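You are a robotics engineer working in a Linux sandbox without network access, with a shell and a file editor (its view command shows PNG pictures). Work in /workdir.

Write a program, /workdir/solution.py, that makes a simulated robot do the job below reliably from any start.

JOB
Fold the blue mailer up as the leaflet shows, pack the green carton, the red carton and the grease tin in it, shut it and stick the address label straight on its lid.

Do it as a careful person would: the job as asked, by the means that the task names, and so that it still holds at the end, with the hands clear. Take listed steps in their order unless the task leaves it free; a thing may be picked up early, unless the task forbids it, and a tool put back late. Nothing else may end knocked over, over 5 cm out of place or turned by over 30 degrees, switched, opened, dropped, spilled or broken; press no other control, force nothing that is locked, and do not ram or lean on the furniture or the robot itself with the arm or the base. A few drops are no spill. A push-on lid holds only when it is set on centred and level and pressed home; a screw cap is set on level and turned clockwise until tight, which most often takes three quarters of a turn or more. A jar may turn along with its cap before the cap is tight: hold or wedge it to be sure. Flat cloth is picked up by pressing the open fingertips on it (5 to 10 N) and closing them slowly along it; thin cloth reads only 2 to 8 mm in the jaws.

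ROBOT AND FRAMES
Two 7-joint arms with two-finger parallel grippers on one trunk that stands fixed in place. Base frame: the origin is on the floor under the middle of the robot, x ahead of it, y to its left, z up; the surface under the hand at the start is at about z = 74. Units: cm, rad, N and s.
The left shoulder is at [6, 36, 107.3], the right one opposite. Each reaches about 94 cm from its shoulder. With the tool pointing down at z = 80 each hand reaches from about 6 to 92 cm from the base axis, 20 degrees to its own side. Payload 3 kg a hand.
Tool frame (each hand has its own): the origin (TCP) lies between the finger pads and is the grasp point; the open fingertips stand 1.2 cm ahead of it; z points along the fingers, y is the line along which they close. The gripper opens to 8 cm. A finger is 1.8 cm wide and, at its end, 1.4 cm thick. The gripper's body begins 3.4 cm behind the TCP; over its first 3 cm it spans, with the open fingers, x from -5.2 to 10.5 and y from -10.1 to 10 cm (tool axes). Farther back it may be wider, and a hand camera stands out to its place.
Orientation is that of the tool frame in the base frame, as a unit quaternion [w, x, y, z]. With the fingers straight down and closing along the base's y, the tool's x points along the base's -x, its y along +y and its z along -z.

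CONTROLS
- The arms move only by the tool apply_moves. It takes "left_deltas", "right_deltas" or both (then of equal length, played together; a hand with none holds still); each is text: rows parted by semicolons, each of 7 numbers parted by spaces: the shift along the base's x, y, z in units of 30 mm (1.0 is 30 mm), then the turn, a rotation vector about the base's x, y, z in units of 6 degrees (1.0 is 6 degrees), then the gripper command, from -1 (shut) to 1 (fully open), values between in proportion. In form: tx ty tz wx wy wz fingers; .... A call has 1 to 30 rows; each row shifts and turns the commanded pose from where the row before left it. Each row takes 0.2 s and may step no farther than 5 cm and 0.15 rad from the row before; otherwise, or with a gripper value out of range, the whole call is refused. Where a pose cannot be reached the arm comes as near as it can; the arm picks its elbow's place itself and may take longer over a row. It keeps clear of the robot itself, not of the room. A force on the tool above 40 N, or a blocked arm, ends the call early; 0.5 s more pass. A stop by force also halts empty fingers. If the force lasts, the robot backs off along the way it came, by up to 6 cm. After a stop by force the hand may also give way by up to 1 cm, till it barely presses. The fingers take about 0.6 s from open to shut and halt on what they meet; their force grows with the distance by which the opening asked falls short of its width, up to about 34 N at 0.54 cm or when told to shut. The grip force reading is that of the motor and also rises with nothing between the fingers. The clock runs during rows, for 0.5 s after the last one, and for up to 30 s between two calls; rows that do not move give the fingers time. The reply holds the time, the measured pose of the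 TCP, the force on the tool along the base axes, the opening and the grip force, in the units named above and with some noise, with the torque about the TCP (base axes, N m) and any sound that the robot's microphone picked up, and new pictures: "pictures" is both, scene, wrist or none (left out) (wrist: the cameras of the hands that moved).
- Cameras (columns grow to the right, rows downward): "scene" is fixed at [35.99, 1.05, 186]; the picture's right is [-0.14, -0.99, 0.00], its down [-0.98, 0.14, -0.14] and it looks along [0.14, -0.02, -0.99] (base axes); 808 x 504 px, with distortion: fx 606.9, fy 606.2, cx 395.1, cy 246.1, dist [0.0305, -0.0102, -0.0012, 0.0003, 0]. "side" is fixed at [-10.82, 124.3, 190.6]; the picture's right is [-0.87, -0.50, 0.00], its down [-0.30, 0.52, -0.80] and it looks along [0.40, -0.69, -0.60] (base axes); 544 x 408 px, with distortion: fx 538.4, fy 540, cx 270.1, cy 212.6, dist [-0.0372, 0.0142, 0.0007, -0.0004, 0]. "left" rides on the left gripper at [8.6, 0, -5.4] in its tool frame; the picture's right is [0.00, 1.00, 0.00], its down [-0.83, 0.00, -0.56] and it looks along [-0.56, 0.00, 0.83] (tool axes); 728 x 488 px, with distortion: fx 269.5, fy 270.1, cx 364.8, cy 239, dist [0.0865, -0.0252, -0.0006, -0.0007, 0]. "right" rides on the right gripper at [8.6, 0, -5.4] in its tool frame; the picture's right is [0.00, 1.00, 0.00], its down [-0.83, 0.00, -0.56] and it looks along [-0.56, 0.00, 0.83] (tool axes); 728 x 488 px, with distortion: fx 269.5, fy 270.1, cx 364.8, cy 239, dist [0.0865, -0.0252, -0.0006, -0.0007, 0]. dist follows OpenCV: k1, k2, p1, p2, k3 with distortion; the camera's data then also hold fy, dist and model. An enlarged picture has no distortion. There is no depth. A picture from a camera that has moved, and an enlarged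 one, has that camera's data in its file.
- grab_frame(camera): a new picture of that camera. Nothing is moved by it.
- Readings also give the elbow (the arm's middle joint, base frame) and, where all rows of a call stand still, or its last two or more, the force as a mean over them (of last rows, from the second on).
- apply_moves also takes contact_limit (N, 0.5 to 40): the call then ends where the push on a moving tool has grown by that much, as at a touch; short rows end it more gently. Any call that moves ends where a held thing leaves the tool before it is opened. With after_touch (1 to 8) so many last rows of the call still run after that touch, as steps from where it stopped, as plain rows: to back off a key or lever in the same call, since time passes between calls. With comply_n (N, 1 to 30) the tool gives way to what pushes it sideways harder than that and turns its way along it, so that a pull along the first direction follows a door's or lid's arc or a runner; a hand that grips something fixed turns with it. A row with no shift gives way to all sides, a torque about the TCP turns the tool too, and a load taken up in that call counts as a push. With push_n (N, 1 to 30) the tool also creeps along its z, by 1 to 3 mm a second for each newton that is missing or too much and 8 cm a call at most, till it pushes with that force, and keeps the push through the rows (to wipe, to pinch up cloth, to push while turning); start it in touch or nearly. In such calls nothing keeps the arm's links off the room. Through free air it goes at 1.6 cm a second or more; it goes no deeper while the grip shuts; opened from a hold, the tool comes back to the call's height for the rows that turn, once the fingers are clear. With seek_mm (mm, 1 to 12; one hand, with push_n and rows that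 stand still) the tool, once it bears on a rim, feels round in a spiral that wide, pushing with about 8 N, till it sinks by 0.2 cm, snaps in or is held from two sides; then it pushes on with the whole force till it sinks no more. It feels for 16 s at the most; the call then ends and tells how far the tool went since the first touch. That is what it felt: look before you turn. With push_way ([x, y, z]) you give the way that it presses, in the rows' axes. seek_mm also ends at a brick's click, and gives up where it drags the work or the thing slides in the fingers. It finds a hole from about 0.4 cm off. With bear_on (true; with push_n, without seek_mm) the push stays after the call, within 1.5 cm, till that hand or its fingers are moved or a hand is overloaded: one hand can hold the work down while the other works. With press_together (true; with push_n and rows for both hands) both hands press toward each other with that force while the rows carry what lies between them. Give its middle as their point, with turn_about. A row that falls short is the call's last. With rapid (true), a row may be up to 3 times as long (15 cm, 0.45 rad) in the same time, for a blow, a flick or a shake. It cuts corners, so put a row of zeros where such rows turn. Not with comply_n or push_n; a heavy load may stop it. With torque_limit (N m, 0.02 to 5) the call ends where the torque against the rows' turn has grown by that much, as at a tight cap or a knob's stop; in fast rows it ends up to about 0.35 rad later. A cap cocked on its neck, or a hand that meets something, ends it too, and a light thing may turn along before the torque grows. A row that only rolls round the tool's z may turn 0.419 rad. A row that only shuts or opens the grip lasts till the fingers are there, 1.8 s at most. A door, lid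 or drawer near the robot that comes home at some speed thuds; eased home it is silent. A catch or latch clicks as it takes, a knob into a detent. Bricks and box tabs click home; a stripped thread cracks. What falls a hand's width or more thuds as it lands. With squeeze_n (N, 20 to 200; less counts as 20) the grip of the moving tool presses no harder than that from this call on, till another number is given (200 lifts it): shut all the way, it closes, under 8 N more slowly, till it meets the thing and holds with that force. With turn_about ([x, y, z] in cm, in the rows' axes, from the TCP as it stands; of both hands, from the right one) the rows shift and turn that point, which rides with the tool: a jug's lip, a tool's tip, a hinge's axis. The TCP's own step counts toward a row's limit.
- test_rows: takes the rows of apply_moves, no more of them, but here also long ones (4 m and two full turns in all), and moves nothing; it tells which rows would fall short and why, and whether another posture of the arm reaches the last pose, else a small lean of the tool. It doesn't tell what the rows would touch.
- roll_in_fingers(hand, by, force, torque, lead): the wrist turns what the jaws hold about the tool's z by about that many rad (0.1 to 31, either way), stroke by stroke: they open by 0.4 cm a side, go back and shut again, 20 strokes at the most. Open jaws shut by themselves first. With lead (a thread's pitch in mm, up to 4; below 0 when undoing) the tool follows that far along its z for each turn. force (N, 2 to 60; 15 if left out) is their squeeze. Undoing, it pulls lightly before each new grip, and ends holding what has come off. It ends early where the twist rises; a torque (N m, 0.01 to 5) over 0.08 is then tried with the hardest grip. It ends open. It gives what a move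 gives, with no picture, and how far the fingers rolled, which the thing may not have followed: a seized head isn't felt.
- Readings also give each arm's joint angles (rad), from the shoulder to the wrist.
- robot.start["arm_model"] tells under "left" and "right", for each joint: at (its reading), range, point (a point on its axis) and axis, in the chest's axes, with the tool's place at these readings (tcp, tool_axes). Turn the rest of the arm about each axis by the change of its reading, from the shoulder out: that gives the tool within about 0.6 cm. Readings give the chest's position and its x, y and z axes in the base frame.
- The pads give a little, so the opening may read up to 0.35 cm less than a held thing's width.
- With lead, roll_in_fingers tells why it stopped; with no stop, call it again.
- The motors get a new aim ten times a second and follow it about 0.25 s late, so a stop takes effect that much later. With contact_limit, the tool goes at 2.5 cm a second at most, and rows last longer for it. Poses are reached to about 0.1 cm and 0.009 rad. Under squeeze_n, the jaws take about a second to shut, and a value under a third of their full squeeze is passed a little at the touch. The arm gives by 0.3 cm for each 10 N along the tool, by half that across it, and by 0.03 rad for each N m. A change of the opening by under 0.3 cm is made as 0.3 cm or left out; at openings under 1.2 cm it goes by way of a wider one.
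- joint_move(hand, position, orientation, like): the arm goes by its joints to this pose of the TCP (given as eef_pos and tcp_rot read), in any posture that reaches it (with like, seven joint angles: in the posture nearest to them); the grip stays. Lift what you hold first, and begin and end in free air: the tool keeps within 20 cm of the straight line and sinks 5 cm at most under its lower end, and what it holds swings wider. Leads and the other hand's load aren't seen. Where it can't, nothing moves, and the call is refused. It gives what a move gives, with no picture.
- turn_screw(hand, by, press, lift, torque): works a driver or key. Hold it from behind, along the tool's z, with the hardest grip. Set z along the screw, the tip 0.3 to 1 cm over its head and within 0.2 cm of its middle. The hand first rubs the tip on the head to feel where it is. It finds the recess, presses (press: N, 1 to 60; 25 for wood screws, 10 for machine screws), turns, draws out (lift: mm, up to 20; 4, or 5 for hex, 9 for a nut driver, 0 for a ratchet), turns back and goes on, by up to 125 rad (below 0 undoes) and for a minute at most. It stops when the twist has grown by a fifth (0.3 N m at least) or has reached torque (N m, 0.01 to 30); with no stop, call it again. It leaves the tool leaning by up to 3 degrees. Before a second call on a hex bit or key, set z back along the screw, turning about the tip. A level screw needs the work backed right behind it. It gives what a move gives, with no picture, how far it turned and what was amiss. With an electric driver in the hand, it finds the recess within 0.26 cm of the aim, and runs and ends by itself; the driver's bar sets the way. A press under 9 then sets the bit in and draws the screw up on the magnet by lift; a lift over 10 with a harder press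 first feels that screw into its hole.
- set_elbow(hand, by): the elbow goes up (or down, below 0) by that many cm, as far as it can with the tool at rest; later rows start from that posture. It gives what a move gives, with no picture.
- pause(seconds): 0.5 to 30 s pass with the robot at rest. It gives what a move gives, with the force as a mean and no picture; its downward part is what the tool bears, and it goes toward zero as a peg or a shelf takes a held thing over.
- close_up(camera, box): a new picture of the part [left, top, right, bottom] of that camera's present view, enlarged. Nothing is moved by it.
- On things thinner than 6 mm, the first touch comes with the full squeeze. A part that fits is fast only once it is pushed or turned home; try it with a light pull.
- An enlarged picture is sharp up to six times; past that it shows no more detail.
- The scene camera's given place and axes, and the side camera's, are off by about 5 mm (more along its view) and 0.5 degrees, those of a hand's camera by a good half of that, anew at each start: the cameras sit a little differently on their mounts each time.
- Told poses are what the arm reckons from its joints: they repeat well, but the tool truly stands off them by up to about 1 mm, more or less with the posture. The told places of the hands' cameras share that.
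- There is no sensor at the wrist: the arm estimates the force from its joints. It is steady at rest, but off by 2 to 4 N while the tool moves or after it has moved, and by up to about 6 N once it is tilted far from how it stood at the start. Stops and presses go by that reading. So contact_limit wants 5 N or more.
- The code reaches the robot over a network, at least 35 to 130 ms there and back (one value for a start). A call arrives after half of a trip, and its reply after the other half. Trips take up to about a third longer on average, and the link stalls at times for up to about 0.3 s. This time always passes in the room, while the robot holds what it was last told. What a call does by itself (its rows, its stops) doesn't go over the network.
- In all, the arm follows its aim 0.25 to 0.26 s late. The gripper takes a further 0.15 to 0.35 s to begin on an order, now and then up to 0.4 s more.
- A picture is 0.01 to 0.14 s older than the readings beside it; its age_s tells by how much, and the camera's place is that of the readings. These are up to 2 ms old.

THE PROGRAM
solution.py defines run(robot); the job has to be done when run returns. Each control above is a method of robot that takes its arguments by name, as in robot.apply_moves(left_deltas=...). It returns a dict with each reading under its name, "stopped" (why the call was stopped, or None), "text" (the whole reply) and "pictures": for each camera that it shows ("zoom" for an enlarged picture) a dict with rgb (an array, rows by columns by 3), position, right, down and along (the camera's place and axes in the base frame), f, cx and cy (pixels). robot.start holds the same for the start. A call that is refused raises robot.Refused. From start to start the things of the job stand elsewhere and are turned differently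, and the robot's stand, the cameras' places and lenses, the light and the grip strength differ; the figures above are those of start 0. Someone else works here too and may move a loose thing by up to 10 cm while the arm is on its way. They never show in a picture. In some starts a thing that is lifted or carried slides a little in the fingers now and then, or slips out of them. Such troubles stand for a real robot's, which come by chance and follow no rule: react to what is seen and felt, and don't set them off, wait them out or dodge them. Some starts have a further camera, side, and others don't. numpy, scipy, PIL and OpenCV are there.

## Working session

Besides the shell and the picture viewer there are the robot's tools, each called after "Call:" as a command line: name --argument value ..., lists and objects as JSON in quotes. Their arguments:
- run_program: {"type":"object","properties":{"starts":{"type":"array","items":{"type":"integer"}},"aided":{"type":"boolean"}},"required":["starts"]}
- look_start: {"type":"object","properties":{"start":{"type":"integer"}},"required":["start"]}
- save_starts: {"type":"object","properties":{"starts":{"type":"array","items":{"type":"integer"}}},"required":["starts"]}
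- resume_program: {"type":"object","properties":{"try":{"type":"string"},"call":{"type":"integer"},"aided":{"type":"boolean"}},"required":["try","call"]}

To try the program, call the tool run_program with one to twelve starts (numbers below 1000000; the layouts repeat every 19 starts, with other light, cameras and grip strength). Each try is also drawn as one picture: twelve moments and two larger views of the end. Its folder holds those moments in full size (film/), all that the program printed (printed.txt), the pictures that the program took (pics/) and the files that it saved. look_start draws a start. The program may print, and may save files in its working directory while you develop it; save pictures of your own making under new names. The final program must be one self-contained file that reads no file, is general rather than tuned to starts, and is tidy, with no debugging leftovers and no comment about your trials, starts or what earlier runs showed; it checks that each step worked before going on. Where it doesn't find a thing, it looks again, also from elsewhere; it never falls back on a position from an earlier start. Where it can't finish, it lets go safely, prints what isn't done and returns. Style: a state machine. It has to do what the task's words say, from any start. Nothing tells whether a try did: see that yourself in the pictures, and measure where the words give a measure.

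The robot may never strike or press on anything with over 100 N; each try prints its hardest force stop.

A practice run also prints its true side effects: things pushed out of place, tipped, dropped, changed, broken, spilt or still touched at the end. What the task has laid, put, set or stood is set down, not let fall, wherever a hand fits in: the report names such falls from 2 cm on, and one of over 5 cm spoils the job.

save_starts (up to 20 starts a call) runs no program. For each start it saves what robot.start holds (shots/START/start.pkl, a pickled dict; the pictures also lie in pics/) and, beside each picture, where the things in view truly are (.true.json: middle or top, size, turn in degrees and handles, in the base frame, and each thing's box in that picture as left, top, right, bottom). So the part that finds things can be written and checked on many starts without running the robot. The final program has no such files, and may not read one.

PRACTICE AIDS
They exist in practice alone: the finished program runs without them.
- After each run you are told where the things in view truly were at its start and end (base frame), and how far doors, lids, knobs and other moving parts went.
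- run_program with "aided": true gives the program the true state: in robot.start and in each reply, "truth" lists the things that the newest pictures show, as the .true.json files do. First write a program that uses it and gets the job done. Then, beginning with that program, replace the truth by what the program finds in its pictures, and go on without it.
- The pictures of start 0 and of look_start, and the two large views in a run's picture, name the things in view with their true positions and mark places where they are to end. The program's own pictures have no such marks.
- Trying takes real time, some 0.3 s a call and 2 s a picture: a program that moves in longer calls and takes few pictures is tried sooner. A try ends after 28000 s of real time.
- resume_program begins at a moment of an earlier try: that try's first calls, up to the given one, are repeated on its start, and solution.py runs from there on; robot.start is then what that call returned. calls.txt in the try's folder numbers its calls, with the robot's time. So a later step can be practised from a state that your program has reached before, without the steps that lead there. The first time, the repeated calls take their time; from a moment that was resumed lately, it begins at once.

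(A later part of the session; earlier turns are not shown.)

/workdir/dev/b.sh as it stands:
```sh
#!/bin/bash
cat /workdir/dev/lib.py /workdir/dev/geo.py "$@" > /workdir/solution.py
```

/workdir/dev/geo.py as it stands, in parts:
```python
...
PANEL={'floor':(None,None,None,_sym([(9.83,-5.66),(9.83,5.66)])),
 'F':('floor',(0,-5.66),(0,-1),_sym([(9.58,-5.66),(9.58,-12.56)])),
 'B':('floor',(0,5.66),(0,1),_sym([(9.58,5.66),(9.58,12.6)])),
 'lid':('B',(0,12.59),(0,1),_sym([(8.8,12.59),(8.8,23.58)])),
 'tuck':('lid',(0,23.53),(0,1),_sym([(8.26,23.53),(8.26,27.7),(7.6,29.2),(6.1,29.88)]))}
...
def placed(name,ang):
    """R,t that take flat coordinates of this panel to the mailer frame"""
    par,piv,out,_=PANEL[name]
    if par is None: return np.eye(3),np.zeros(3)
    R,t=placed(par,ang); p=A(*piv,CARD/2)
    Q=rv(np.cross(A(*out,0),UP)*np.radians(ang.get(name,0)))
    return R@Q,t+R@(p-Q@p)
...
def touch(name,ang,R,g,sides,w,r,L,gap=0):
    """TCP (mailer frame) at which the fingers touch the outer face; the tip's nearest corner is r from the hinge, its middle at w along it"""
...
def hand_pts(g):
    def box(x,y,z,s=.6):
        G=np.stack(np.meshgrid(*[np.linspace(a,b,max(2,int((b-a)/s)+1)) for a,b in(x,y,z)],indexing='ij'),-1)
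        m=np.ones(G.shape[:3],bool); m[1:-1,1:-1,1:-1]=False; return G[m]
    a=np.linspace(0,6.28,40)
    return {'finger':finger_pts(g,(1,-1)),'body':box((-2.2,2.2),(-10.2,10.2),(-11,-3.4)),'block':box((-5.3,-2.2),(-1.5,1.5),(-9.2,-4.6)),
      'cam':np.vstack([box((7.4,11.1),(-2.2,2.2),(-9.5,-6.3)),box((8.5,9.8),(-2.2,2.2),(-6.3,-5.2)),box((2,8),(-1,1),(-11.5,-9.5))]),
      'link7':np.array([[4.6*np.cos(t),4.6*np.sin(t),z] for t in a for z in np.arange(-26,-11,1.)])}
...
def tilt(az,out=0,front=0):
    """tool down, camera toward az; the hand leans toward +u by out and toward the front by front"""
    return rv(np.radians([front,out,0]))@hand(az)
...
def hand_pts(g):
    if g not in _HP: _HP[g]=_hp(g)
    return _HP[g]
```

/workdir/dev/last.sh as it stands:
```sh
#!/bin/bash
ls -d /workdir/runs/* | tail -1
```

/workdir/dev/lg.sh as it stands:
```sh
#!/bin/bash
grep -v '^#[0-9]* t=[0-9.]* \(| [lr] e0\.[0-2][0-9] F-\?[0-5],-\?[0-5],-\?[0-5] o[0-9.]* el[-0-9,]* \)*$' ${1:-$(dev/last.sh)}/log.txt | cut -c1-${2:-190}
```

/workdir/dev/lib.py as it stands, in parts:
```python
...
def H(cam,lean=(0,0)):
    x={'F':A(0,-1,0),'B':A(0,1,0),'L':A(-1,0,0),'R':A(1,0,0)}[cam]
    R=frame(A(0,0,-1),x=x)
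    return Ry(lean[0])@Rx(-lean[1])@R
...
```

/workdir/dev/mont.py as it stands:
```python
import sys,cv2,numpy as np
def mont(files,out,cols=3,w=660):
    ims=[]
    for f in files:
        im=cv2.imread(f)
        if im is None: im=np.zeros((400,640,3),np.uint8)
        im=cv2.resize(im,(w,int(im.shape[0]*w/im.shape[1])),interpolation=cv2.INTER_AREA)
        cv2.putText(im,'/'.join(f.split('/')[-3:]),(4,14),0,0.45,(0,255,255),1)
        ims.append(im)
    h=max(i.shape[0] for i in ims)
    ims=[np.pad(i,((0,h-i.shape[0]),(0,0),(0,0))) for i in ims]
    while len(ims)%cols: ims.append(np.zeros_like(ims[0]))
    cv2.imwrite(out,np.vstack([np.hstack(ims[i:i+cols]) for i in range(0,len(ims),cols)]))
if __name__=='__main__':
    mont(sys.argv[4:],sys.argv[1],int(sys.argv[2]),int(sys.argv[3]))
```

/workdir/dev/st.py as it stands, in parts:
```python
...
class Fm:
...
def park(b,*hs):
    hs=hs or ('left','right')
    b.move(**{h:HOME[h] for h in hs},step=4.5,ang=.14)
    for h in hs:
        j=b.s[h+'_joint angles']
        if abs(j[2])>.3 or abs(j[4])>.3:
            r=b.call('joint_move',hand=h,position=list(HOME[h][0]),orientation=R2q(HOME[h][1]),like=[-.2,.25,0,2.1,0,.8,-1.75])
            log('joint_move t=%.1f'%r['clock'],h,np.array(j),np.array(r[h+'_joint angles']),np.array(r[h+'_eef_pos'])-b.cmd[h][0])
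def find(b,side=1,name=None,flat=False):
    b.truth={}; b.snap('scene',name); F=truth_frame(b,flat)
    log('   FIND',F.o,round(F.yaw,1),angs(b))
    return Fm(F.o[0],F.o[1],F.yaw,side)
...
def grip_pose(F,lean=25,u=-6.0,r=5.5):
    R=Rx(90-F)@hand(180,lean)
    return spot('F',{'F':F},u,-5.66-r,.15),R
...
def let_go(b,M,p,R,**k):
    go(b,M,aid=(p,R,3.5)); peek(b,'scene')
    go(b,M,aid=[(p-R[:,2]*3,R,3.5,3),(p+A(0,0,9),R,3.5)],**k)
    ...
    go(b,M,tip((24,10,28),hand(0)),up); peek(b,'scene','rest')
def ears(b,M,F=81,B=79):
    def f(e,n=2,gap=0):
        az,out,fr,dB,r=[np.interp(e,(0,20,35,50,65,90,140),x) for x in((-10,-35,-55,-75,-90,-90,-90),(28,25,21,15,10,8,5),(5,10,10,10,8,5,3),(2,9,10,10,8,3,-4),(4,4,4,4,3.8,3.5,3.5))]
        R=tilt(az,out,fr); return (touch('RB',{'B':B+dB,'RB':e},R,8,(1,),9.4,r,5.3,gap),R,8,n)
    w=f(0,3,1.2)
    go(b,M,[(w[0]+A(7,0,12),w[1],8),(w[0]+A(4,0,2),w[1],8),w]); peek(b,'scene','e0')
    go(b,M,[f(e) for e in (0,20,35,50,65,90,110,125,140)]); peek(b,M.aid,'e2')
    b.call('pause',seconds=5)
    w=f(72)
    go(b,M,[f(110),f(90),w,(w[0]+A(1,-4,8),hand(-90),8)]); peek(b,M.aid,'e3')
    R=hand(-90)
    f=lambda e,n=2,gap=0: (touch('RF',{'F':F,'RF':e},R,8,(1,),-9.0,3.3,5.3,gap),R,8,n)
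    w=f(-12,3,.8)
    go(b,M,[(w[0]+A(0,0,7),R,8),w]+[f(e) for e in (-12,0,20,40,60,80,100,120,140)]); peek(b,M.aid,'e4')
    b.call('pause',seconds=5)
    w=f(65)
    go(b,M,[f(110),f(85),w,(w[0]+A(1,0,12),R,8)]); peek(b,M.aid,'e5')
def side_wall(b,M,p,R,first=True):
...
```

```bash
cd /workdir; ls runs/064_start0; cat runs/064_start0/log.txt | cut -c1-220; sed -n 100,160p runs/064_start0/calls.txt | cut -c1-100
```

```text
calls.txt
e0.json
e0.png
e2.json
e2.png
e3.json
e3.png
e4.json
e4.png
e5.json
e5.png
f1.json
f1.png
f2.json
f2.png
film
film.png
log.txt
pics
printed.txt
s0.json
s0.png
s1.json
s1.png
s2.json
s2.png
s3.json
s3.png
s4.json
s4.png
s5.json
s5.png
s6.json
s6.png
s7.json
s7.png
solution.py
#1 t=255.1 | l e0.12 F0,0,0 o1.91 el23,17 
      >>  shut ([58.5, 2.9, 74.2], -91.0, 0) B=89.5 F=89.1 Lo=90 Li=78.4 Lt=86.5 LB=89.6 RB=-1.1 LF=89.6 Rw=1.7
#3 t=256.9 | l e0.12 F0,1,2 o1.30 el23,18 
      >>  roll 3 ([58.5, 2.9, 74.2], -90.0, 0) B=90 F=89.1 Lo=89.4 Li=99.8 Lt=73.2 LB=89.5 RB=-1.1 LF=89.5 Rw=1.7
#5 t=258.7 | l e0.12 F-1,0,2 o1.12 el23,18 
      >>  roll 5 ([58.6, 2.9, 74.3], -90.0, 1) B=90 F=89 Lo=89.7 Li=106.4 Lt=69.9 LB=89.5 RB=-1.1 LF=89.5 Rw=2.3
#7 t=260.0 | l e0.12 F-1,0,2 o1.04 el24,19 
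      >>  roll 7 ([58.6, 2.8, 74.6], -90.0, 3) B=90.1 F=89 Lo=89.8 Li=107.9 Lt=69.6 LB=89.5 RB=-1.1 LF=89.5 Rw=4.3
#9 t=261.2 | l e0.06 F1,-1,3 o0.92 el24,19 
      >>  roll 9 ([58.5, 2.5, 75.4], -90.0, 7) B=90.2 F=89 Lo=89.9 Li=106.6 Lt=73.5 LB=89.5 RB=-1.1 LF=89.5 Rw=5.4
#11 t=264.3 | l e0.21 F-1,0,4 o1.28 el21,13  heard: click, click
      >>  in ([58.6, 2.8, 74.2], -90.0, 0) B=90.8 F=89 Lo=90.4 Li=86.3 Lt=94.1 LB=89.9 RB=-1.1 LF=89.9 Rw=1.5
#13 t=266.8 | l e0.01 F-1,-2,0 o3.20 el21,13 
      >>  open ([58.6, 2.8, 74.1], -90.0, 0) B=90.8 F=89 Lo=89.6 Li=86.4 Lt=93 LB=89.5 RB=-1.1 LF=89.5 Rw=1.5
#15 t=268.9 | l e0.08 F1,0,-2 o4.52 el17,22 
      >>  up ([58.6, 2.8, 74.1], -90.0, 0) Lo=89.6 Li=86.4 Lt=93 lid=1.5 tuck=1.1 LB=89.5 RB=-1.1 LF=89.5 Rw=1.5
#17 t=270.4 | r e0.04 F1,0,-1 o0.00 el24,-30 
#18 t=273.5 | l e0.05 F0,0,-1 o4.52 el19,34 | r e0.07 F-1,0,0 o0.00 el19,-37 
joint_move t=275.4 left [ 0.55  0.22 -0.75  2.1   0.19  0.88 -1.88] [-0.11  0.17 -0.07  2.1   0.02  0.87 -1.76] [0.04 0.06 0.01]
   FIND [58.6   2.78 74.  ] -90.0 Lo=89.6 Lt=93 LB=89.5 Rw=1.5
#21 t=278.9 | l e0.05 F-2,1,1 o4.01 el20,30 
#22 t=282.7 | l e0.02 F0,1,0 o0.27 el26,28 
#23 t=284.1 | l e0.04 F0,0,-2 o0.27 el25,29 
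#24 t=287.4 | l e0.02 F0,1,0 o0.27 el25,34 
      >>   ([58.5, 16.0, 74.1], -90.0, 0) B=90.8 F=89.2 Lo=89.6 Li=86.4 Lt=93 lid=1 LB=89.5 LF=89.5
#26 t=292.3 | r e0.07 F1,1,-1 o7.96 el34,-25 
      >> e0  ([58.5, 16.0, 74.2], -90.0, 0) B=90.8 F=89.3 Lo=89.6 Li=86.4 Lt=93 lid=1 LB=89.5 RB=-1.1 LF=89.5 Rw=1.5
#28 t=297.6 | r e0.37 F0,-8,2 o7.96 el24,-14 
      >> e2  ([59.5, 17.4, 74.4], -79.0, 2) F=89.9 Lo=89.6 Li=86.4 Lt=93 RB=104.2 LF=89.5 RF=-13.1
#31 t=305.7 | r e0.09 F-1,0,-1 o7.96 el19,-17 
      >> e3  ([58.5, 16.0, 74.3], -90.0, 1) F=89.3 Lo=89.6 Li=86.4 Lt=93 LB=89.5 LF=89.5 RF=-13.1 Rw=13.2
#33 t=311.6 | r e0.03 F2,-1,1 o7.96 el24,-16 
      >> e4  ([58.5, 16.0, 74.3], -90.0, 1) F=89.3 Lo=89.6 Li=86.4 Lt=93 RB=60 LF=89.5 RF=134.4
#36 t=320.1 | r e0.09 F0,0,0 o7.96 el19,-22 
      >> e5  ([58.5, 16.0, 74.3], -90.0, 1) B=88.1 F=89.3 Lo=89.6 Li=86.5 Lt=92.9 lid=-1.4 LB=89.5 LF=89.5 Rw=13.2
#38 t=322.8 | l e0.03 F-2,0,-2 o0.27 el21,35 | r e0.08 F0,0,-2 o0.00 el21,-29 
      >> s0  ([58.5, 15.6, 79.2], -90.0, 5) B=88.1 F=89.3 Lo=89.6 Li=86.5 Lt=92.9 lid=-1.4 LB=89.5 LF=89.5
{'name': 'blue mailer right inner wall', 'centre': [58.5, -5.1, 81.0], 'handles': [[58.5, -7.8, 81.3]], 'moves': 'turns', 'axis': [-1.0, 0.0, 0.0], 'pivot': [58.5, -1.8, 80.7], 'now': -0.0, 'shut_open': [90.0, 0.0]}
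#40 t=325.5 | r e0.02 F0,-2,-1 o0.00 el27,-25 
      >> s1  ([58.5, 15.7, 79.2], -90.0, 5) B=88.1 F=89.3 Lo=89.6 Ro=1.3 Li=86.5 Lt=92.9 LB=89.5 LF=89.5
#42 t=328.6 | l e0.14 F-2,3,2 o0.27 el25,34 | r e0.08 F2,-3,0 o0.00 el27,-24 
      >> s2  ([58.5, 16.1, 74.2], -90.0, 0) B=88.1 F=89.3 Lo=89.6 Ro=8.7 Li=86.5 Ri=10.6 Lt=92.9 Rt=11.3 LB=89.5 RB=60 LF=89.5
#44 t=331.8 | r e0.07 F0,1,0 o0.00 el22,-18 
      >> s3  ([58.5, 16.0, 74.3], -90.0, 1) F=89.3 Lo=89.6 Li=86.5 Lt=92.9 lid=-1.1 LB=89.5 RB=60 LF=89.5 RF=78 Rw=13.2
#46 t=333.5 | r e0.13 F-1,2,0 o5.42 el22,-19 
#47 t=336.2 | r e0.14 F-1,1,0 o5.42 el26,-19 
      >> s4  ([58.5, 16.0, 74.3], -90.0, 1) F=89.3 Lo=89.6 Ro=-1.4 Li=86.5 Lt=92.9 LB=89.5 RB=60 LF=89.5 RF=78 Rw=13.2
#49 t=338.5 | r e0.80 F1,0,14 o5.36 el27,-19 
      >> s5  ([58.4, 16.1, 74.1], -90.0, 0) F=90.7 Lo=89.6 Li=86.5 Lt=92.9 LB=89.5 RB=60 LF=89.5 RF=80.7 Rw=13.2
#51 t=340.6 | r e0.45 F0,0,-2 o5.42 el30,-20 
      >> s6  ([58.4, 16.1, 74.3], -90.0, 1) B=87.7 F=91.1 Lo=89.6 Li=86.6 Lt=92.8 Rt=22.1 LB=89.5 RB=60 LF=89.5 RF=81.6
#53 t=343.9 | r e0.11 F-1,1,0 o2.21 el30,-21 
      >> s7  ([58.4, 16.1, 74.3], -90.0, 1) F=90.8 Lo=89.6 Li=86.6 Lt=92.8 Rt=22.1 LB=89.5 RB=60 LF=89.5 RF=84.3 Rw=13.1
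#55 t=345.7 | r e0.08 F-1,2,0 o0.25 el30,-21 
      >>  shut ([58.4, 16.1, 74.3], -90.0, 1) F=90.5 Lo=89.6 Li=86.6 Lt=92.8 Rt=22.1 LB=89.5 RB=60 LF=89.5 RF=92.9 Rw=12
#57 t=347.0 | r e0.13 F0,2,0 o0.23 el30,-22 
      >>  roll 3 ([58.4, 16.0, 74.2], -90.0, 1) F=90 Lo=89.6 Li=86.6 Lt=92.8 Rt=22.1 LB=89.5 RB=60 LF=89.5 RF=89.4 Rw=10.6
#59 t=350.8 | r e0.23 F-1,0,5 o0.65 el34,-24 
      >>  in ([58.4, 16.0, 74.2], -90.0, 0) F=89.9 Lo=89.6 Li=86.6 Lt=92.8 Rt=22.1 LB=89.5 RB=60 LF=89.5 RF=90.6 Rw=10.6
#61 t=352.5 | r e0.09 F-1,0,0 o3.24 el34,-24 
      >>  open ([58.5, 16.1, 74.2], -90.0, 1) F=89.9 Lo=89.6 Li=86.6 Lt=92.8 Rt=22.1 LB=89.5 RB=60 LF=89.5 RF=78.1 Rw=10.6
#63 t=354.7 | r e0.13 F0,-1,0 o4.54 el32,-31 
      >>  up ([58.5, 16.1, 74.2], -90.0, 1) B=87.8 F=89.9 Lo=89.6 Li=86.6 Lt=92.8 LB=89.5 RB=60 LF=89.5 RF=78 Rw=10.6
#65 t=356.0 | l e0.04 F0,0,0 o3.47 el25,34 
      >>   ([58.4, 16.1, 74.1], -90.0, 0) B=87.9 F=89.9 Lo=89.6 Li=86.6 Lt=92.8 LB=89.5 RB=60 LF=89.5 RF=78 Rw=10.7
#67 t=358.0 | l e0.05 F0,2,-2 o3.47 el18,34 
#68 t=361.1 | l e0.03 F1,-1,-2 o3.47 el19,38 | r e0.10 F0,1,0 o4.54 el16,-57 
joint_move t=364.5 right [-1.45  0.75  1.44  2.05 -0.84  1.14 -1.19] [-0.14  0.17 -0.04  2.1   0.01  0.87 -1.75] [0.03 0.02 0.06]
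   FIND [58.4  16.09 74.  ] -90.0 Lo=89.6 Li=86.6 Lt=92.8 LB=89.5 LF=89.5
100 253.2 s apply_moves
101 253.3 s grab_frame
102 255.1 s apply_moves
103 255.2 s grab_frame
104 256.9 s apply_moves
105 257.0 s grab_frame
106 258.7 s apply_moves
107 258.8 s grab_frame
108 260.0 s apply_moves
109 260.0 s grab_frame
110 261.2 s apply_moves
111 261.3 s grab_frame
112 264.3 s apply_moves
113 264.4 s grab_frame
114 266.8 s apply_moves
115 266.9 s grab_frame
116 268.9 s apply_moves
117 269.0 s grab_frame
118 270.4 s apply_moves
119 273.5 s apply_moves
120 275.4 s joint_move
121 275.5 s grab_frame
122 278.9 s apply_moves
123 282.7 s apply_moves
124 284.1 s apply_moves
125 287.4 s apply_moves
126 287.5 s grab_frame
127 292.3 s apply_moves
128 292.4 s grab_frame
129 297.6 s apply_moves
130 297.7 s grab_frame
131 303.3 s pause
132 305.7 s apply_moves
133 305.8 s grab_frame
134 311.6 s apply_moves
135 311.7 s grab_frame
136 317.3 s pause
137 320.1 s apply_moves
138 320.2 s grab_frame
139 322.8 s apply_moves
140 322.9 s grab_frame
141 325.5 s apply_moves
142 325.6 s grab_frame
143 328.6 s apply_moves
144 328.7 s grab_frame
145 331.8 s apply_moves
146 331.9 s grab_frame
147 333.5 s apply_moves
148 336.2 s apply_moves
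149 336.4 s grab_frame
150 338.5 s apply_moves
151 338.6 s grab_frame
152 340.6 s apply_moves
153 340.7 s grab_frame
154 343.9 s apply_moves
155 344.0 s grab_frame
156 345.7 s apply_moves
157 345.8 s grab_frame
158 347.0 s apply_moves
159 347.1 s grab_frame
160 350.8 s apply_moves
```

View /workdir/start0/pics/000_scene.png

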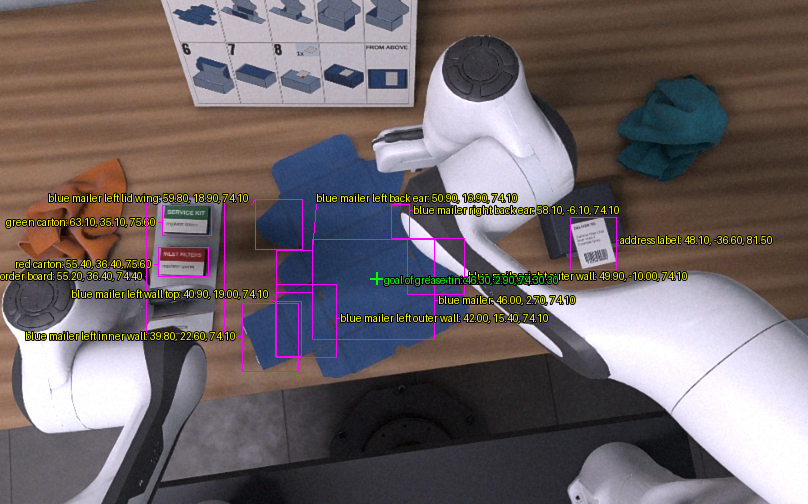

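```bash
cd /workdir; R=runs/064_start0; python3 dev/mont.py v/m1.png 3 640 $R/f1.png $R/e2.png $R/e3.png $R/e5.png $R/s2.png $R/s3.png
```

```text
(no output)
```

View /workdir/v/m1.png

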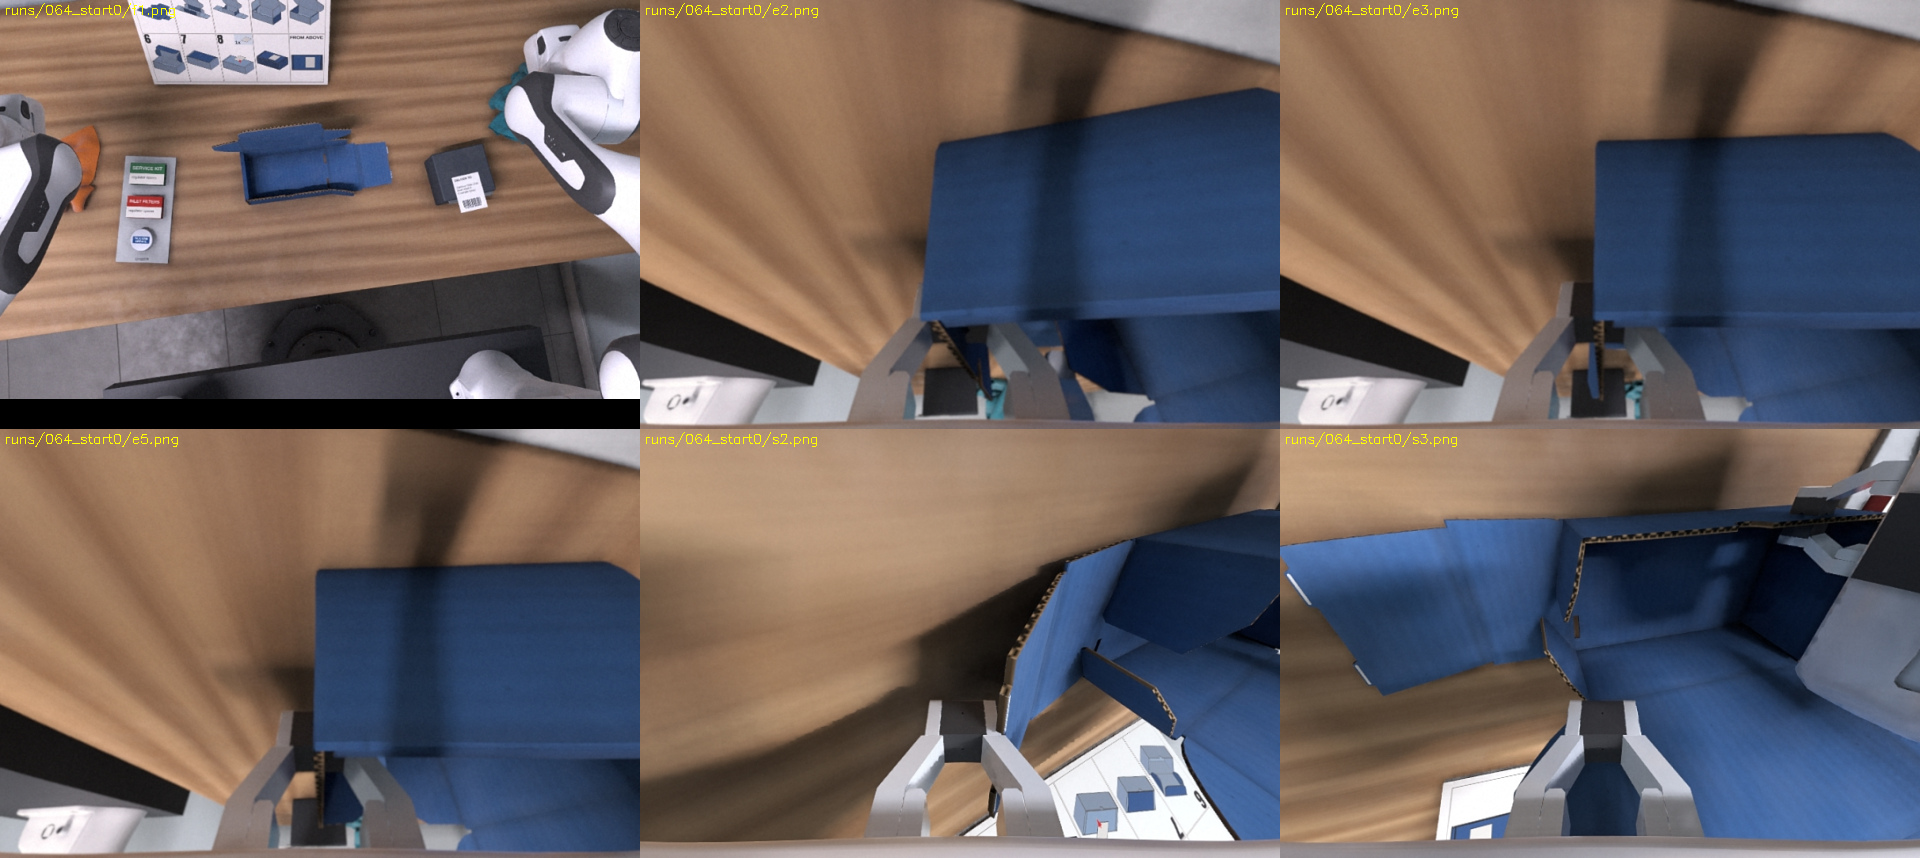

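```bash
cd /workdir; cat > dev/plan.py <<'E'
import os,sys,itertools
os.chdir('/tmp')
exec(open('/workdir/dev/lib.py').read()); exec(open('/workdir/dev/geo.py').read()); exec(open('/workdir/dev/st.py').read())
from matplotlib.path import Path as _P
E
python3 -c "import matplotlib" 2>&1 | tail -1
cat > dev/plan.py <<'E'
import os,sys,itertools
os.chdir('/tmp')
exec(open('/workdir/dev/lib.py').read()); exec(open('/workdir/dev/geo.py').read()); exec(open('/workdir/dev/st.py').read())
_PP={}
def panel_pts(n,s=.6):
    if n not in _PP:
        poly=np.array(PANEL[n][3]); out=[]
        for a,c in zip(poly,np.roll(poly,-1,0)):
            k=max(1,int(np.linalg.norm(c-a)/.3)); out+=[a+(c-a)*i/k for i in range(k)]
        lo,hi=poly.min(0),poly.max(0)
        for x in np.arange(lo[0],hi[0],s):
            for y in np.arange(lo[1],hi[1],s):
                if cv2.pointPolygonTest(poly.astype(np.float32),(float(x),float(y)),False)>0: out.append((x,y))
        _PP[n]=np.c_[np.array(out),np.full(len(out),.15)]
    return _PP[n]
def cloud(ang,names):
    P=[];L=[]
    for n in names:
        R,t=placed(n,ang); q=panel_pts(n)@R.T+t; P.append(q); L+=[n]*len(q)
    return np.vstack(P).astype(np.float32),np.array(L)
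BOX={'body':((-2.2,2.2),(-10.2,10.2),(-11,-3.4)),'block':((-5.3,-2.2),(-1.5,1.5),(-9.2,-4.6)),'cam':((7.4,11.1),(-2.2,2.2),(-9.5,-6.3)),'cam2':((8.5,9.8),(-2.2,2.2),(-6.3,-5.2)),'brk':((2,8),(-1,1),(-11.5,-9.5)),'link7':((-4.3,4.3),(-4.3,4.3),(-26,-11))}
def boxes(g,sides=(1,-1)):
    B=dict(BOX)
    for s in sides:
        B['fin%d'%s]=((-.87,.87),tuple(sorted((s*g/2,s*(g/2+1.45)))),(-.67,1.28))
        B['fla%d'%s]=((-1,1),tuple(sorted((s*g/2,s*(g/2+2.1)))),(-1.6,-.67))
        B['flb%d'%s]=((-1,1),tuple(sorted((s*g/2,s*(g/2+2.8)))),(-3.4,-1.6))
    a=np.array(list(B.values()),np.float32)
    return list(B),a.mean(2),(a[...,1]-a[...,0])/2
_BX={}
def sdf(p,R,g,P,sides=(1,-1),L=None):
    if (g,sides) not in _BX: _BX[g,sides]=boxes(g,sides)
    N,c,h=_BX[g,sides]
    q=((P-p.astype(np.float32))@R.astype(np.float32)); d=np.abs(q[:,None]-c)-h
    D=np.sqrt((np.maximum(d,0)**2).sum(-1))+np.minimum(d.max(-1),0)-.15
    if L is None: return D.min()
    i,j=np.unravel_index(D.argmin(),D.shape); return round(float(D[i,j]),2),N[j],str(L[i])
_CO=np.array(list(itertools.product((-1,1),repeat=3)))
def floor_gap(p,R,g):
    if (g,(1,-1)) not in _BX: _BX[g,(1,-1)]=boxes(g)
    N,c,h=_BX[g,(1,-1)]
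    return (p[2]+c@R[2]-h@np.abs(R[2])).min()
def hand_cloud(w):
    return (np.vstack(list(hand_pts(w[2]).values()))[::3]@w[1].T+w[0]).astype(np.float32)
E
cat > dev/p1.py <<'E'
exec(open('/workdir/dev/plan.py').read())
from scipy.optimize import differential_evolution
ang={'B':90,'F':89,'RF':78,'Lo':90,'Lt':90,'Li':90,'LB':90,'LF':90}
P,L=cloud(ang,['B','lid','Rw','F','RF','tuck'])
p,R=grip_pose(89,15,-5.5); H=hand_cloud((p,R,0)); H=H[(H[:,0]>-8)&(H[:,2]<28)]
m=(P[:,0]>-6); P=np.vstack([P[m],H]); L=np.r_[L[m],['aid']*len(H)]
print(len(P))
def pose(e,x,g,sides):
    R=tilt(*x[:3]); return touch('RB',{'B':90,'RB':e},R,g,sides,x[3],x[4],5.3),R
# present path
for e in (0,10,20,35,50,65,90,110,125,140):
    az,out,fr,dB,r=[np.interp(e,(0,20,35,50,65,90,140),x) for x in((-10,-35,-55,-75,-90,-90,-90),(28,25,21,15,10,8,5),(5,10,10,10,8,5,3),(2,9,10,10,8,3,-4),(4,4,4,4,3.8,3.5,3.5))]
    p,R=pose(e,(az,out,fr,9.4,r),8,(1,)); print(e,sdf(p,R,8,P,L=L))
for g,sides in((8,(1,)),(8,(-1,)),(0,(1,-1))):
  print(g,sides)
  for e in (0,20,40,60,90,120,140):
    def cost(x):
        p,R=pose(e,x,g,sides)
        E,_=cloud({'B':90,'RB':e},['RB'])
        o=tuple(s for s in(1,-1) if s not in sides)
        c=min(sdf(p,R,g,P),floor_gap(p,R,g)-.3,sdf(p,R,g,E,o)+.3)
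        return -min(c,1.5)+.012*np.hypot(x[1],x[2])
    r=differential_evolution(cost,[(-130,20),(-10,45),(-10,35),(7.5,11.2),(3,4.0)],maxiter=14,popsize=8,seed=1,polish=False)
    p,R=pose(e,r.x,g,sides); print(' ',e,r.x,sdf(p,R,g,P,L=L),round(floor_gap(p,R,g),1),p)
E
time python3 dev/p1.py
```

```text
ModuleNotFoundError: No module named 'matplotlib'
2595
0 (0.72, 'body', 'Rw')
10 (0.82, 'body', 'Rw')
20 (1.14, 'body', 'Rw')
35 (1.47, 'body', 'Rw')
50 (1.78, 'link7', 'Rw')
65 (1.44, 'fla1', 'RF')
90 (0.12, 'block', 'Rw')
110 (-0.52, 'block', 'Rw')
125 (-0.66, 'block', 'Rw')
140 (-1.14, 'block', 'Rw')
8 (1,)
  0 [15.31 26.3  -6.36  7.9   3.93] (1.75, 'body', 'Rw') 2.0 [13.4  11.59  3.6 ]
  20 [-23.01  26.06  12.44   8.22   3.81] (1.54, 'link7', 'Rw') 2.3 [16.78 10.43  3.93]
  40 [-74.96  10.36  18.35  10.55   3.94] (1.51, 'body', 'Rw') 3.8 [18.73  4.51  5.81]
  60 [-90.53   3.76   4.16  10.66   3.9 ] (1.47, 'body', 'Rw') 4.4 [17.7   2.03  6.11]
  90 [-97.2   18.41   6.76  11.04   3.14] (1.38, 'fin1', 'RF') 2.1 [15.23  1.25  5.19]
  120 [-108.28    1.16   10.6    10.49    3.99] (1.51, 'block', 'Rw') 4.0 [12.5  -0.56  5.87]
  140 [-106.97   -3.39   17.97   10.95    3.98] (1.7, 'body', 'lid') 4.8 [10.96 -0.04  6.49]
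8 (-1,)
  0 [17.49 27.85 -8.75  8.69  3.87] (1.63, 'body', 'Rw') 2.8 [16.04  2.35  4.3 ]
  20 [ 6.04 28.02 -2.37  8.31  3.97] (1.54, 'body', 'Rw') 2.3 [15.37  0.4   3.88]
  40 [-9.48 31.08  0.59  8.36  3.53] (1.56, 'body', 'Rw') 2.3 [13.42 -1.02  4.3 ]
  60 [-58.16  23.87  12.8   10.87   3.73] (1.69, 'fin1', 'F') 4.8 [ 9.1  -0.51  7.57]
  90 [-67.37  24.31   8.99  10.95   3.16] (1.08, 'fin-1', 'RF') 4.9 [ 6.92 -0.43  8.1 ]
  120 [-1.54  4.63 18.74 11.16  3.91] (0.86, 'body', 'lid') 2.3 [ 7.98 -3.94  5.35]
  140 [-77.62  40.72  17.97  11.09   3.56] (1.12, 'body', 'aid') 4.8 [3.78 0.42 9.17]
0 (1, -1)
  0 [-14.22  32.92   4.68   8.05   3.74] (1.56, 'block', 'Rw') 2.0 [14.69  8.47  3.61]
  20 [-41.42  34.3    1.35   8.28   3.98] (1.55, 'block', 'Rw') 1.9 [15.3   5.62  3.83]
  40 [-2.84 29.86  5.36  8.3   3.92] (1.5, 'body', 'Rw') 2.3 [14.39  2.63  3.9 ]
  60 [-106.69   15.75   27.72    8.97    3.82] (1.62, 'body', 'lid') 2.6 [13.87  1.61  4.55]
  90 [-94.74  12.94  30.03  10.97   3.  ] (1.44, 'fin1', 'RF') 4.7 [11.38  1.52  6.53]
  120 [-63.55  26.24  23.92  11.15   3.17] (1.42, 'fla-1', 'RF') 4.9 [8.15 0.84 6.68]
  140 [-107.21    5.26   23.91   11.13    3.64] (1.39, 'body', 'RF') 5.0 [6.87 0.78 6.78]
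real	0m36.665s
user	0m34.877s
sys	0m1.871s
```

```bash
cd /workdir; cat > dev/p2.py <<'E'
exec(open('/workdir/dev/plan.py').read())
p,R=grip_pose(89,15,-5.5); H=hand_cloud((p,R,0)); H=H[(H[:,0]>-8)&(H[:,2]<28)]
def path(e): return [np.interp(e,(0,20,35,50,65,90,120,140),x) for x in((-5,-30,-52,-75,-92,-103,-108,-108),(28,26,21,15,10,6,2,0),(3,10,12,12,12,14,16,18),(8.8,8.8,9.2,9.6,9.8,10,10,10),(4,4,4,4,3.9,3.8,3.8,3.8),(2,9,10,10,8,3,-1,-4))]
for soft in (0,1):
  for e in (0,10,20,28,35,50,65,78,90,105,120,130,140):
    az,out,fr,w,r,dB=path(e); B=74+dB if soft else 90
    P,L=cloud({'B':B,'F':89,'RF':-13},['B','lid','Rw','F','RF','tuck'])
    R=tilt(az,out,fr); p=touch('RB',{'B':B,'RB':e},R,8,(1,),w,r,5.3)
    print(e,sdf(p,R,8,P,L=L),round(float(sdf(p,R,8,H)),1),round(floor_gap(p,R,8),1),p)
E
time python3 dev/p2.py
```

```text
0 (0.99, 'body', 'Rw') 16.8 2.9 [15.05 12.37  4.46]
10 (1.06, 'body', 'Rw') 15.8 2.6 [16.27 11.08  4.27]
20 (1.4, 'body', 'Rw') 14.8 2.1 [17.21  9.57  4.08]
28 (1.49, 'body', 'Rw') 13.7 1.9 [17.71  7.97  4.08]
35 (1.7, 'body', 'Rw') 13.0 1.8 [17.95  6.57  4.12]
50 (1.96, 'body', 'Rw') 11.9 1.9 [18.18  3.8   4.38]
65 (2.34, 'body', 'lid') 10.0 2.3 [17.39  1.56  4.67]
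78 (1.86, 'block', 'Rw') 8.6 2.5 [16.31  0.57  4.85]
90 (1.81, 'block', 'Rw') 7.4 2.7 [15.19 -0.09  4.99]
105 (1.66, 'block', 'Rw') 6.1 2.9 [13.83 -0.27  5.08]
120 (1.89, 'body', 'lid') 5.0 3.1 [12.59 -0.43  5.16]
130 (1.81, 'body', 'lid') 4.3 3.2 [11.85 -0.27  5.21]
140 (1.52, 'body', 'lid') 3.8 3.3 [11.12  0.06  5.26]
0 (1.28, 'link7', 'Rw') 17.8 2.0 [15.05 14.12  3.61]
10 (1.48, 'body', 'Rw') 16.6 2.2 [16.41 12.48  3.87]
20 (1.77, 'body', 'Rw') 15.4 2.1 [17.41 10.54  3.98]
28 (1.86, 'body', 'Rw') 14.2 1.9 [17.91  8.77  4.12]
35 (2.07, 'body', 'Rw') 13.4 1.9 [18.12  7.22  4.27]
50 (2.28, 'block', 'Rw') 12.0 2.2 [18.17  4.26  4.66]
65 (2.42, 'block', 'Rw') 10.1 2.8 [17.38  2.22  5.15]
78 (2.48, 'block', 'Rw') 8.9 3.2 [16.3   1.48  5.55]
90 (2.9, 'cam2', 'RF') 8.0 3.6 [15.19  1.07  5.87]
105 (2.91, 'cam2', 'F') 6.9 3.9 [13.84  1.02  6.07]
120 (2.73, 'cam2', 'F') 6.1 4.1 [12.56  1.07  6.23]
130 (2.41, 'cam2', 'F') 5.6 4.2 [11.79  1.41  6.28]
140 (1.95, 'cam2', 'F') 4.8 4.3 [11.04  1.9   6.25]
real	0m0.488s
user	0m0.654s
sys	0m0.032s
```

```bash
cd /workdir; python3 - <<'E'
s=open('dev/st.py').read()
a=s.index("def ears(");c=s.index("    w=f(0,3,1.2)")
s=s[:a]+'''def ears(b,M,F=81,B=79):
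    def f(e,n=2,gap=0):
        az,out,fr,w,r,dB=[np.interp(e,(0,20,35,50,65,90,120,140),x) for x in((-5,-30,-52,-75,-92,-103,-108,-108),(28,26,21,15,10,6,2,0),(3,10,12,12,12,14,16,18),(8.8,8.8,9.2,9.6,9.8,10,10,10),(4,4,4,4,3.9,3.8,3.8,3.8),(2,9,10,10,8,3,-1,-4))]
        R=tilt(az,out,fr); return (touch('RB',{'B':B+dB*(B<85),'RB':e},R,8,(1,),w,r,5.3,gap),R,8,n)
'''+s[c:]
s=s.replace("for e in (0,20,35,50,65,90,110,125,140)]","for e in (0,20,35,50,65,90,110,125,140,146)]")
open('dev/st.py','w').write(s)
E
cat > dev/e27.py <<'E'
def main(b):
    M=Fm(58.5,16,-90,1); p,R=grip_pose(89,15,-5.5); b.joints=True
    ears(b,M,89,90)
    side_wall(b,M,p,R,False)
    let_go(b,M,p,R); park(b); find(b,1,'f2')
E
dev/b.sh dev/st.py dev/e27.py
```

```text
(no output)
```

Call:
resume_program --try "064_start0" --call 126 --aided true

```text
start 0: the program ran to its end; ended at 371 s after 47 calls; force stops 0; side effects: none; picture: runs/065_start0/film.png
truly, at the start (base frame, cm): blue mailer middle [46.0, 2.7, 74.1], turned -73.0 degrees; green carton middle [63.1, 35.1, 75.6], turned -100.0 degrees; blue mailer inside top [46.3, 2.9, 74.3], turned -73.0 degrees; red carton middle [55.4, 36.4, 75.6], turned -100.0 degrees; grease tin middle [47.9, 37.7, 75.6], turned -100.0 degrees; address label middle [48.1, -36.6, 81.5], turned -85.0 degrees; order board middle [55.2, 36.4, 74.4], turned -100.0 degrees; blue mailer left inner wall middle [39.8, 22.6, 74.1], turned to 0.0 degrees (shut 90.0, open 0.0); blue mailer left wall top middle [40.9, 19.0, 74.1], turned to 0.0 degrees (shut 90.0, open 0.0); blue mailer left back ear middle [50.9, 16.9, 74.1], turned to 0.0 degrees (shut 90.0, open 0.0); blue mailer left outer wall middle [42.0, 15.4, 74.1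], turned to -0.0 degrees (shut 90.0, open 0.0); blue mailer left lid wing middle [59.8, 18.9, 74.1], turned to 0.0 degrees (shut 90.0, open 0.0); blue mailer right back ear middle [58.1, -6.1, 74.1], turned to 0.0 degrees (shut 90.0, open 0.0); blue mailer right wall top middle [51.0, -13.6, 74.1], turned to 0.0 degrees (shut 90.0, open 0.0); blue mailer right outer wall middle [49.9, -10.0, 74.1], turned to -0.0 degrees (shut 90.0, open 0.0); blue mailer right inner wall middle [52.2, -17.1, 74.1], turned to 0.0 degrees (shut 90.0, open 0.0)
truly, at the end (base frame, cm): blue mailer middle [58.4, 16.0, 74.1], turned -90.0 degrees; green carton middle [63.1, 35.1, 75.6], turned -100.0 degrees; blue mailer inside top [58.8, 16.0, 74.3], turned -90.0 degrees; red carton middle [55.4, 36.4, 75.6], turned -100.0 degrees; grease tin middle [47.9, 37.7, 75.6], turned -100.0 degrees; address label middle [48.1, -36.6, 81.5], turned -85.0 degrees; blue mailer left lid wing middle [64.2, 27.3, 86.5], turned to 0.1 degrees (shut 90.0, open 0.0); label feeder middle [52.4, -36.2, 77.7], turned -85.0 degrees; orange towel middle [64.8, 56.0, 75.9], its own corners [[61.8, 51.2, 74.3], [56.2, 59.6, 74.3], [59.7, 60.9, 78.0], [77.1, 47.5, 74.3]], 36% lying open; teal swim shirt middle [68.7, -57.9, 77.2], its own corners (two of the hem, then the upper outer ends) [[76.6, -57.5, 74.1], [69.4, -58.3, 74.1], [63.8, -48.1, 74.1], [74.2, -65.6, 74.1]], the middle of its top edge [60.3, -55.7, 74.5], 21% lying open; order board middle [55.2, 36.4, 74.4], turned -100.0 degrees; blue mailer left wall top middle [58.4, 25.5, 81.0], turned to 92.9 degrees (shut 90.0, open 0.0); blue mailer left outer wall middle [58.4, 25.9, 77.6], turned to 89.6 degrees (shut 90.0, open 0.0); blue mailer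 left back ear middle [61.6, 25.5, 77.5], turned to 89.5 degrees (shut 90.0, open 0.0); blue mailer left inner wall middle [58.4, 25.2, 77.6], turned to 86.5 degrees (shut 90.0, open 0.0); blue mailer left front ear middle [55.3, 25.5, 77.5], turned to 89.5 degrees (shut 90.0, open 0.0)
truly, parts that move: blue mailer left inner wall turns from 90 (shut) to 0 (open) degrees: 0 at the start, 0 to 107.9 on the way, 86.5 at the end; blue mailer left wall top turns from 90 (shut) to 0 (open) degrees: 0 at the start, 0 to 98.5 on the way, 92.9 at the end; blue mailer left back ear turns from 90 (shut) to 0 (open) degrees: 0 at the start, 0 to 89.5 on the way, 89.5 at the end; blue mailer left outer wall turns from 90 (shut) to 0 (open) degrees: -0 at the start, -0 to 90.4 on the way, 89.6 at the end; blue mailer left lid wing turns from 90 (shut) to 0 (open) degrees: 0 at the start, 0 to 0.1 on the way, 0.1 at the end; blue mailer right back ear turns from 90 (shut) to 0 (open) degrees: 0 at the start, -1.1 to 145.5 on the way, 89.5 at the end; blue mailer right wall top turns from 90 (shut) to 0 (open) degrees: 0 at the start, 0 to 98.2 on the way, 92.9 at the end; blue mailer right outer wall turns from 90 (shut) to 0 (open) degrees: -0 at the start, -0 to 90.4 on the way, 89.6 at the end
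```

```bash
cd /workdir; dev/lg.sh
```

```text
#1 t=292.3 | r e0.04 F0,1,-1 o7.96 el34,-25 j0.3,1.0,0.2,1.4,0.5,0.6,-1.5 
      >> e0  ([58.5, 16.0, 74.2], -90.0, 0) B=90.8 F=89.3 Lo=89.6 Li=86.4 Lt=93 lid=1 RB=-1.1 LF=89.5 Rw=1.5
#3 t=298.4 | r e0.03 F0,0,0 o7.96 el18,-10 j1.3,0.9,-0.6,1.9,0.6,0.4,0.7 
      >> e2  ([58.6, 16.0, 74.3], -89.0, 1) F=89.6 Lo=89.6 Li=86.4 Lt=93 RB=144.8 RF=-13.1 Rw=1.5
#6 t=306.5 | r e0.10 F0,0,1 o7.96 el19,-18 j1.1,0.5,-0.5,2.0,0.4,0.7,0.4 
      >> e3  ([58.5, 16.0, 74.2], -90.0, 0) B=89.3 F=89.5 Lo=89.6 Li=86.4 Lt=93 RF=-13.1 Rw=1.4
#8 t=312.3 | r e0.08 F0,-1,1 o7.96 el24,-16 j0.9,0.7,-0.2,1.8,0.3,0.6,0.5 
      >> e4  ([58.4, 16.0, 74.2], -90.0, 0) F=89.5 Lo=89.6 Li=86.4 Lt=93 RB=84.8 RF=132.2 Rw=1.4
#11 t=320.9 | r e0.06 F0,0,-1 o7.96 el19,-22 j0.9,0.4,-0.3,2.0,0.2,0.8,0.5 
      >> e5  ([58.4, 16.0, 74.2], -90.0, 0) B=89.3 F=89.5 Lo=89.6 Li=86.4 Lt=93 lid=1 RF=76.7 Rw=1.4
#13 t=323.6 | l e0.08 F-2,2,-3 o0.27 el22,35 j-0.2,0.3,0.4,2.5,0.6,0.4,-1.9 | r e0.05 F-1,2,0 o0.00 el21,-29 j0.5,0.3,-0.1,2.2,0.9,0.7,-0.4 
      >> s0  ([58.5, 15.6, 79.3], -90.0, 5) B=89.3 F=89.5 Lo=89.6 Li=86.4 Lt=93 lid=1 RF=76.6
{'name': 'blue mailer right inner wall', 'centre': [58.4, -5.1, 81.0], 'handles': [[58.4, -7.8, 81.2]], 'moves': 'turns', 'axis': [-1.0, 0.0, -0.01], 'pivot': [58.4, -1.8, 80.7], 'now': -0.0
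#15 t=326.3 | r e0.06 F1,0,0 o0.00 el27,-25 j0.5,0.6,-0.0,2.1,1.2,0.5,-0.6 
      >> s1  ([58.5, 15.6, 79.2], -90.0, 5) B=89.3 F=89.5 Lo=89.6 Lt=93 lid=1 RF=76.6
#17 t=329.4 | l e0.16 F-1,3,2 o0.27 el25,34 j-0.1,0.4,0.4,2.4,0.5,0.3,-1.8 | r e0.09 F2,-2,1 o0.00 el27,-24 j0.5,0.6,-0.0,2.1,1.2,0.5,-0.6 
      >> s2  ([58.5, 16.1, 74.2], -90.0, 0) B=89.3 F=89.5 Lo=89.6 Ro=10.8 Li=86.4 Ri=9 Lt=93 Rt=9.6 LB=89.5 RF=76.6
#19 t=332.6 | r e0.07 F-1,0,-2 o0.00 el22,-18 j0.9,0.6,-0.3,1.8,0.6,0.7,0.2 
      >> s3  ([58.6, 16.0, 74.2], -90.0, 0) F=88.5 Lo=89.6 Ro=89.5 Li=86.5 Ri=5.6 Lt=92.9 Rt=7.6 LB=89.5 LF=89.5 Rw=1.4
#21 t=334.3 | r e0.02 F0,0,1 o5.40 el22,-19 j0.9,0.6,-0.3,1.9,0.6,0.6,0.2 
#22 t=337.0 | r e0.08 F0,-1,2 o5.40 el26,-19 j0.7,0.7,-0.0,1.8,0.4,0.6,0.3 
      >> s4  ([58.5, 16.0, 74.2], -90.0, 0) F=88.7 Lo=89.6 Ro=90.3 Li=86.5 Ri=11.4 Lt=92.9 Rt=64 RB=90 RF=90 Rw=1.4
#24 t=339.2 | r e0.13 F1,-1,3 o5.40 el27,-19 j0.7,0.7,0.0,1.8,0.3,0.5,0.4 
      >> s5  ([58.5, 16.0, 74.1], -90.0, 0) F=88.8 Lo=89.6 Ro=85.9 Li=86.5 Ri=24 Lt=92.9 Rt=89.5 RB=89.2 RF=89.1 Rw=1.4
#26 t=341.3 | r e0.05 F0,0,2 o5.42 el30,-20 j0.5,0.8,0.2,1.6,-0.3,0.7,0.9 
      >> s6  ([58.5, 16.0, 74.1], -90.0, 0) B=89.3 F=88.8 Lo=89.6 Ro=88.7 Li=86.5 Ri=36.1 Lt=92.9 Rt=98.2 RB=89.4 RF=89.4
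#28 t=347.6 | r e0.07 F0,2,-1 o2.20 el30,-21 j0.5,0.8,0.2,1.7,-0.3,0.7,0.8 
      >> s7  ([58.5, 16.0, 74.2], -90.0, 0) F=88.9 Lo=89.6 Ro=89.2 Li=86.5 Ri=63.8 Lt=92.9 Rt=98 LB=89.5 RB=89.5 RF=89.5
#30 t=349.3 | r e0.14 F0,2,2 o1.78 el30,-21 j0.5,0.8,0.2,1.7,-0.2,0.7,0.8 
      >>  shut ([58.5, 15.9, 74.2], -90.0, 0) F=88.9 Lo=89.6 Ro=89.5 Li=86.5 Ri=83 Lt=92.9 Rt=83.8 LB=89.5 RB=89.5 RF=89.5
#32 t=351.3 | r e0.15 F-2,1,4 o1.13 el30,-22 j0.4,0.8,0.3,1.7,-0.2,0.6,0.8 
      >>  roll 3 ([58.4, 15.9, 74.1], -90.0, 0) F=88.9 Lo=89.6 Ro=89.6 Li=86.5 Ri=105 Lt=92.9 Rt=70.5 RB=89.5 RF=89.5 Rw=1.4
#34 t=352.6 | r e0.09 F1,2,3 o0.99 el30,-22 j0.4,0.8,0.3,1.7,-0.2,0.6,0.8 
      >>  roll 5 ([58.4, 15.9, 74.2], -91.0, 0) F=88.8 Lo=89.6 Ro=89.8 Li=86.5 Ri=103 Lt=92.9 Rt=77.3 RB=89.5 RF=89.5 Rw=1.4
#36 t=356.4 | r e0.26 F-1,-2,7 o1.28 el34,-24 j0.2,1.0,0.7,1.5,-0.8,1.1,1.1  heard: click, click
      >>  in ([58.5, 16.0, 74.2], -90.0, 0) B=89.1 F=89.1 Lo=89.6 Ro=90.4 Ri=86.3 Lt=92.9 Rt=94.2 RB=89.9 RF=89.9 Rw=1.4
#38 t=358.9 | r e0.04 F-1,-1,1 o3.20 el34,-23 j0.2,1.0,0.6,1.4,-0.8,1.2,1.2 
      >>  open ([58.5, 16.0, 74.2], -90.0, 0) B=89.1 F=89.1 Lo=89.6 Ro=89.6 Ri=86.5 Lt=92.9 Rt=92.9 RB=89.5 RF=89.5 Rw=1.4
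#40 t=361.0 | r e0.11 F0,1,0 o4.52 el31,-30 j-0.0,0.8,0.9,1.7,-0.7,1.0,1.1 
      >>  up ([58.5, 16.0, 74.2], -90.0, 0) F=89.1 Lo=89.6 Ro=89.6 Li=86.5 Ri=86.5 Lt=92.9 Rt=92.9 RB=89.5 RF=89.5 Rw=1.4
#42 t=362.7 | l e0.07 F1,2,-1 o3.47 el25,34 j-0.1,0.4,0.4,2.4,0.5,0.3,-1.8 
      >>   ([58.4, 16.0, 74.1], -90.0, 0) F=89.1 Lo=89.6 Ro=89.6 Li=86.5 Ri=86.5 Lt=92.9 Rt=92.9 RB=89.5 RF=89.5 Rw=1.4
#44 t=364.6 | l e0.05 F-1,0,-2 o3.47 el18,34 j-0.1,0.1,0.4,2.5,0.4,0.5,-1.7 
#45 t=367.9 | l e0.02 F0,0,-1 o3.47 el19,38 j-0.3,0.2,0.1,2.1,-0.0,0.9,-1.7 | r e0.06 F0,1,0 o4.52 el17,-55 j-1.4,0.7,1.4,2.0,-0.8,1.1,-1.2 
joint_move t=371.2 right [-1.43  0.67  1.39  2.05 -0.76  1.1  -1.24] [-0.13  0.17 -0.04  2.1   0.01  0.87 -1.75] [ 0.04 -0.   -0.04]
   FIND [58.4  15.98 74.  ] -90.0 Lo=89.6 Li=86.5 Lt=92.9 lid=0.7 tuck=1
```

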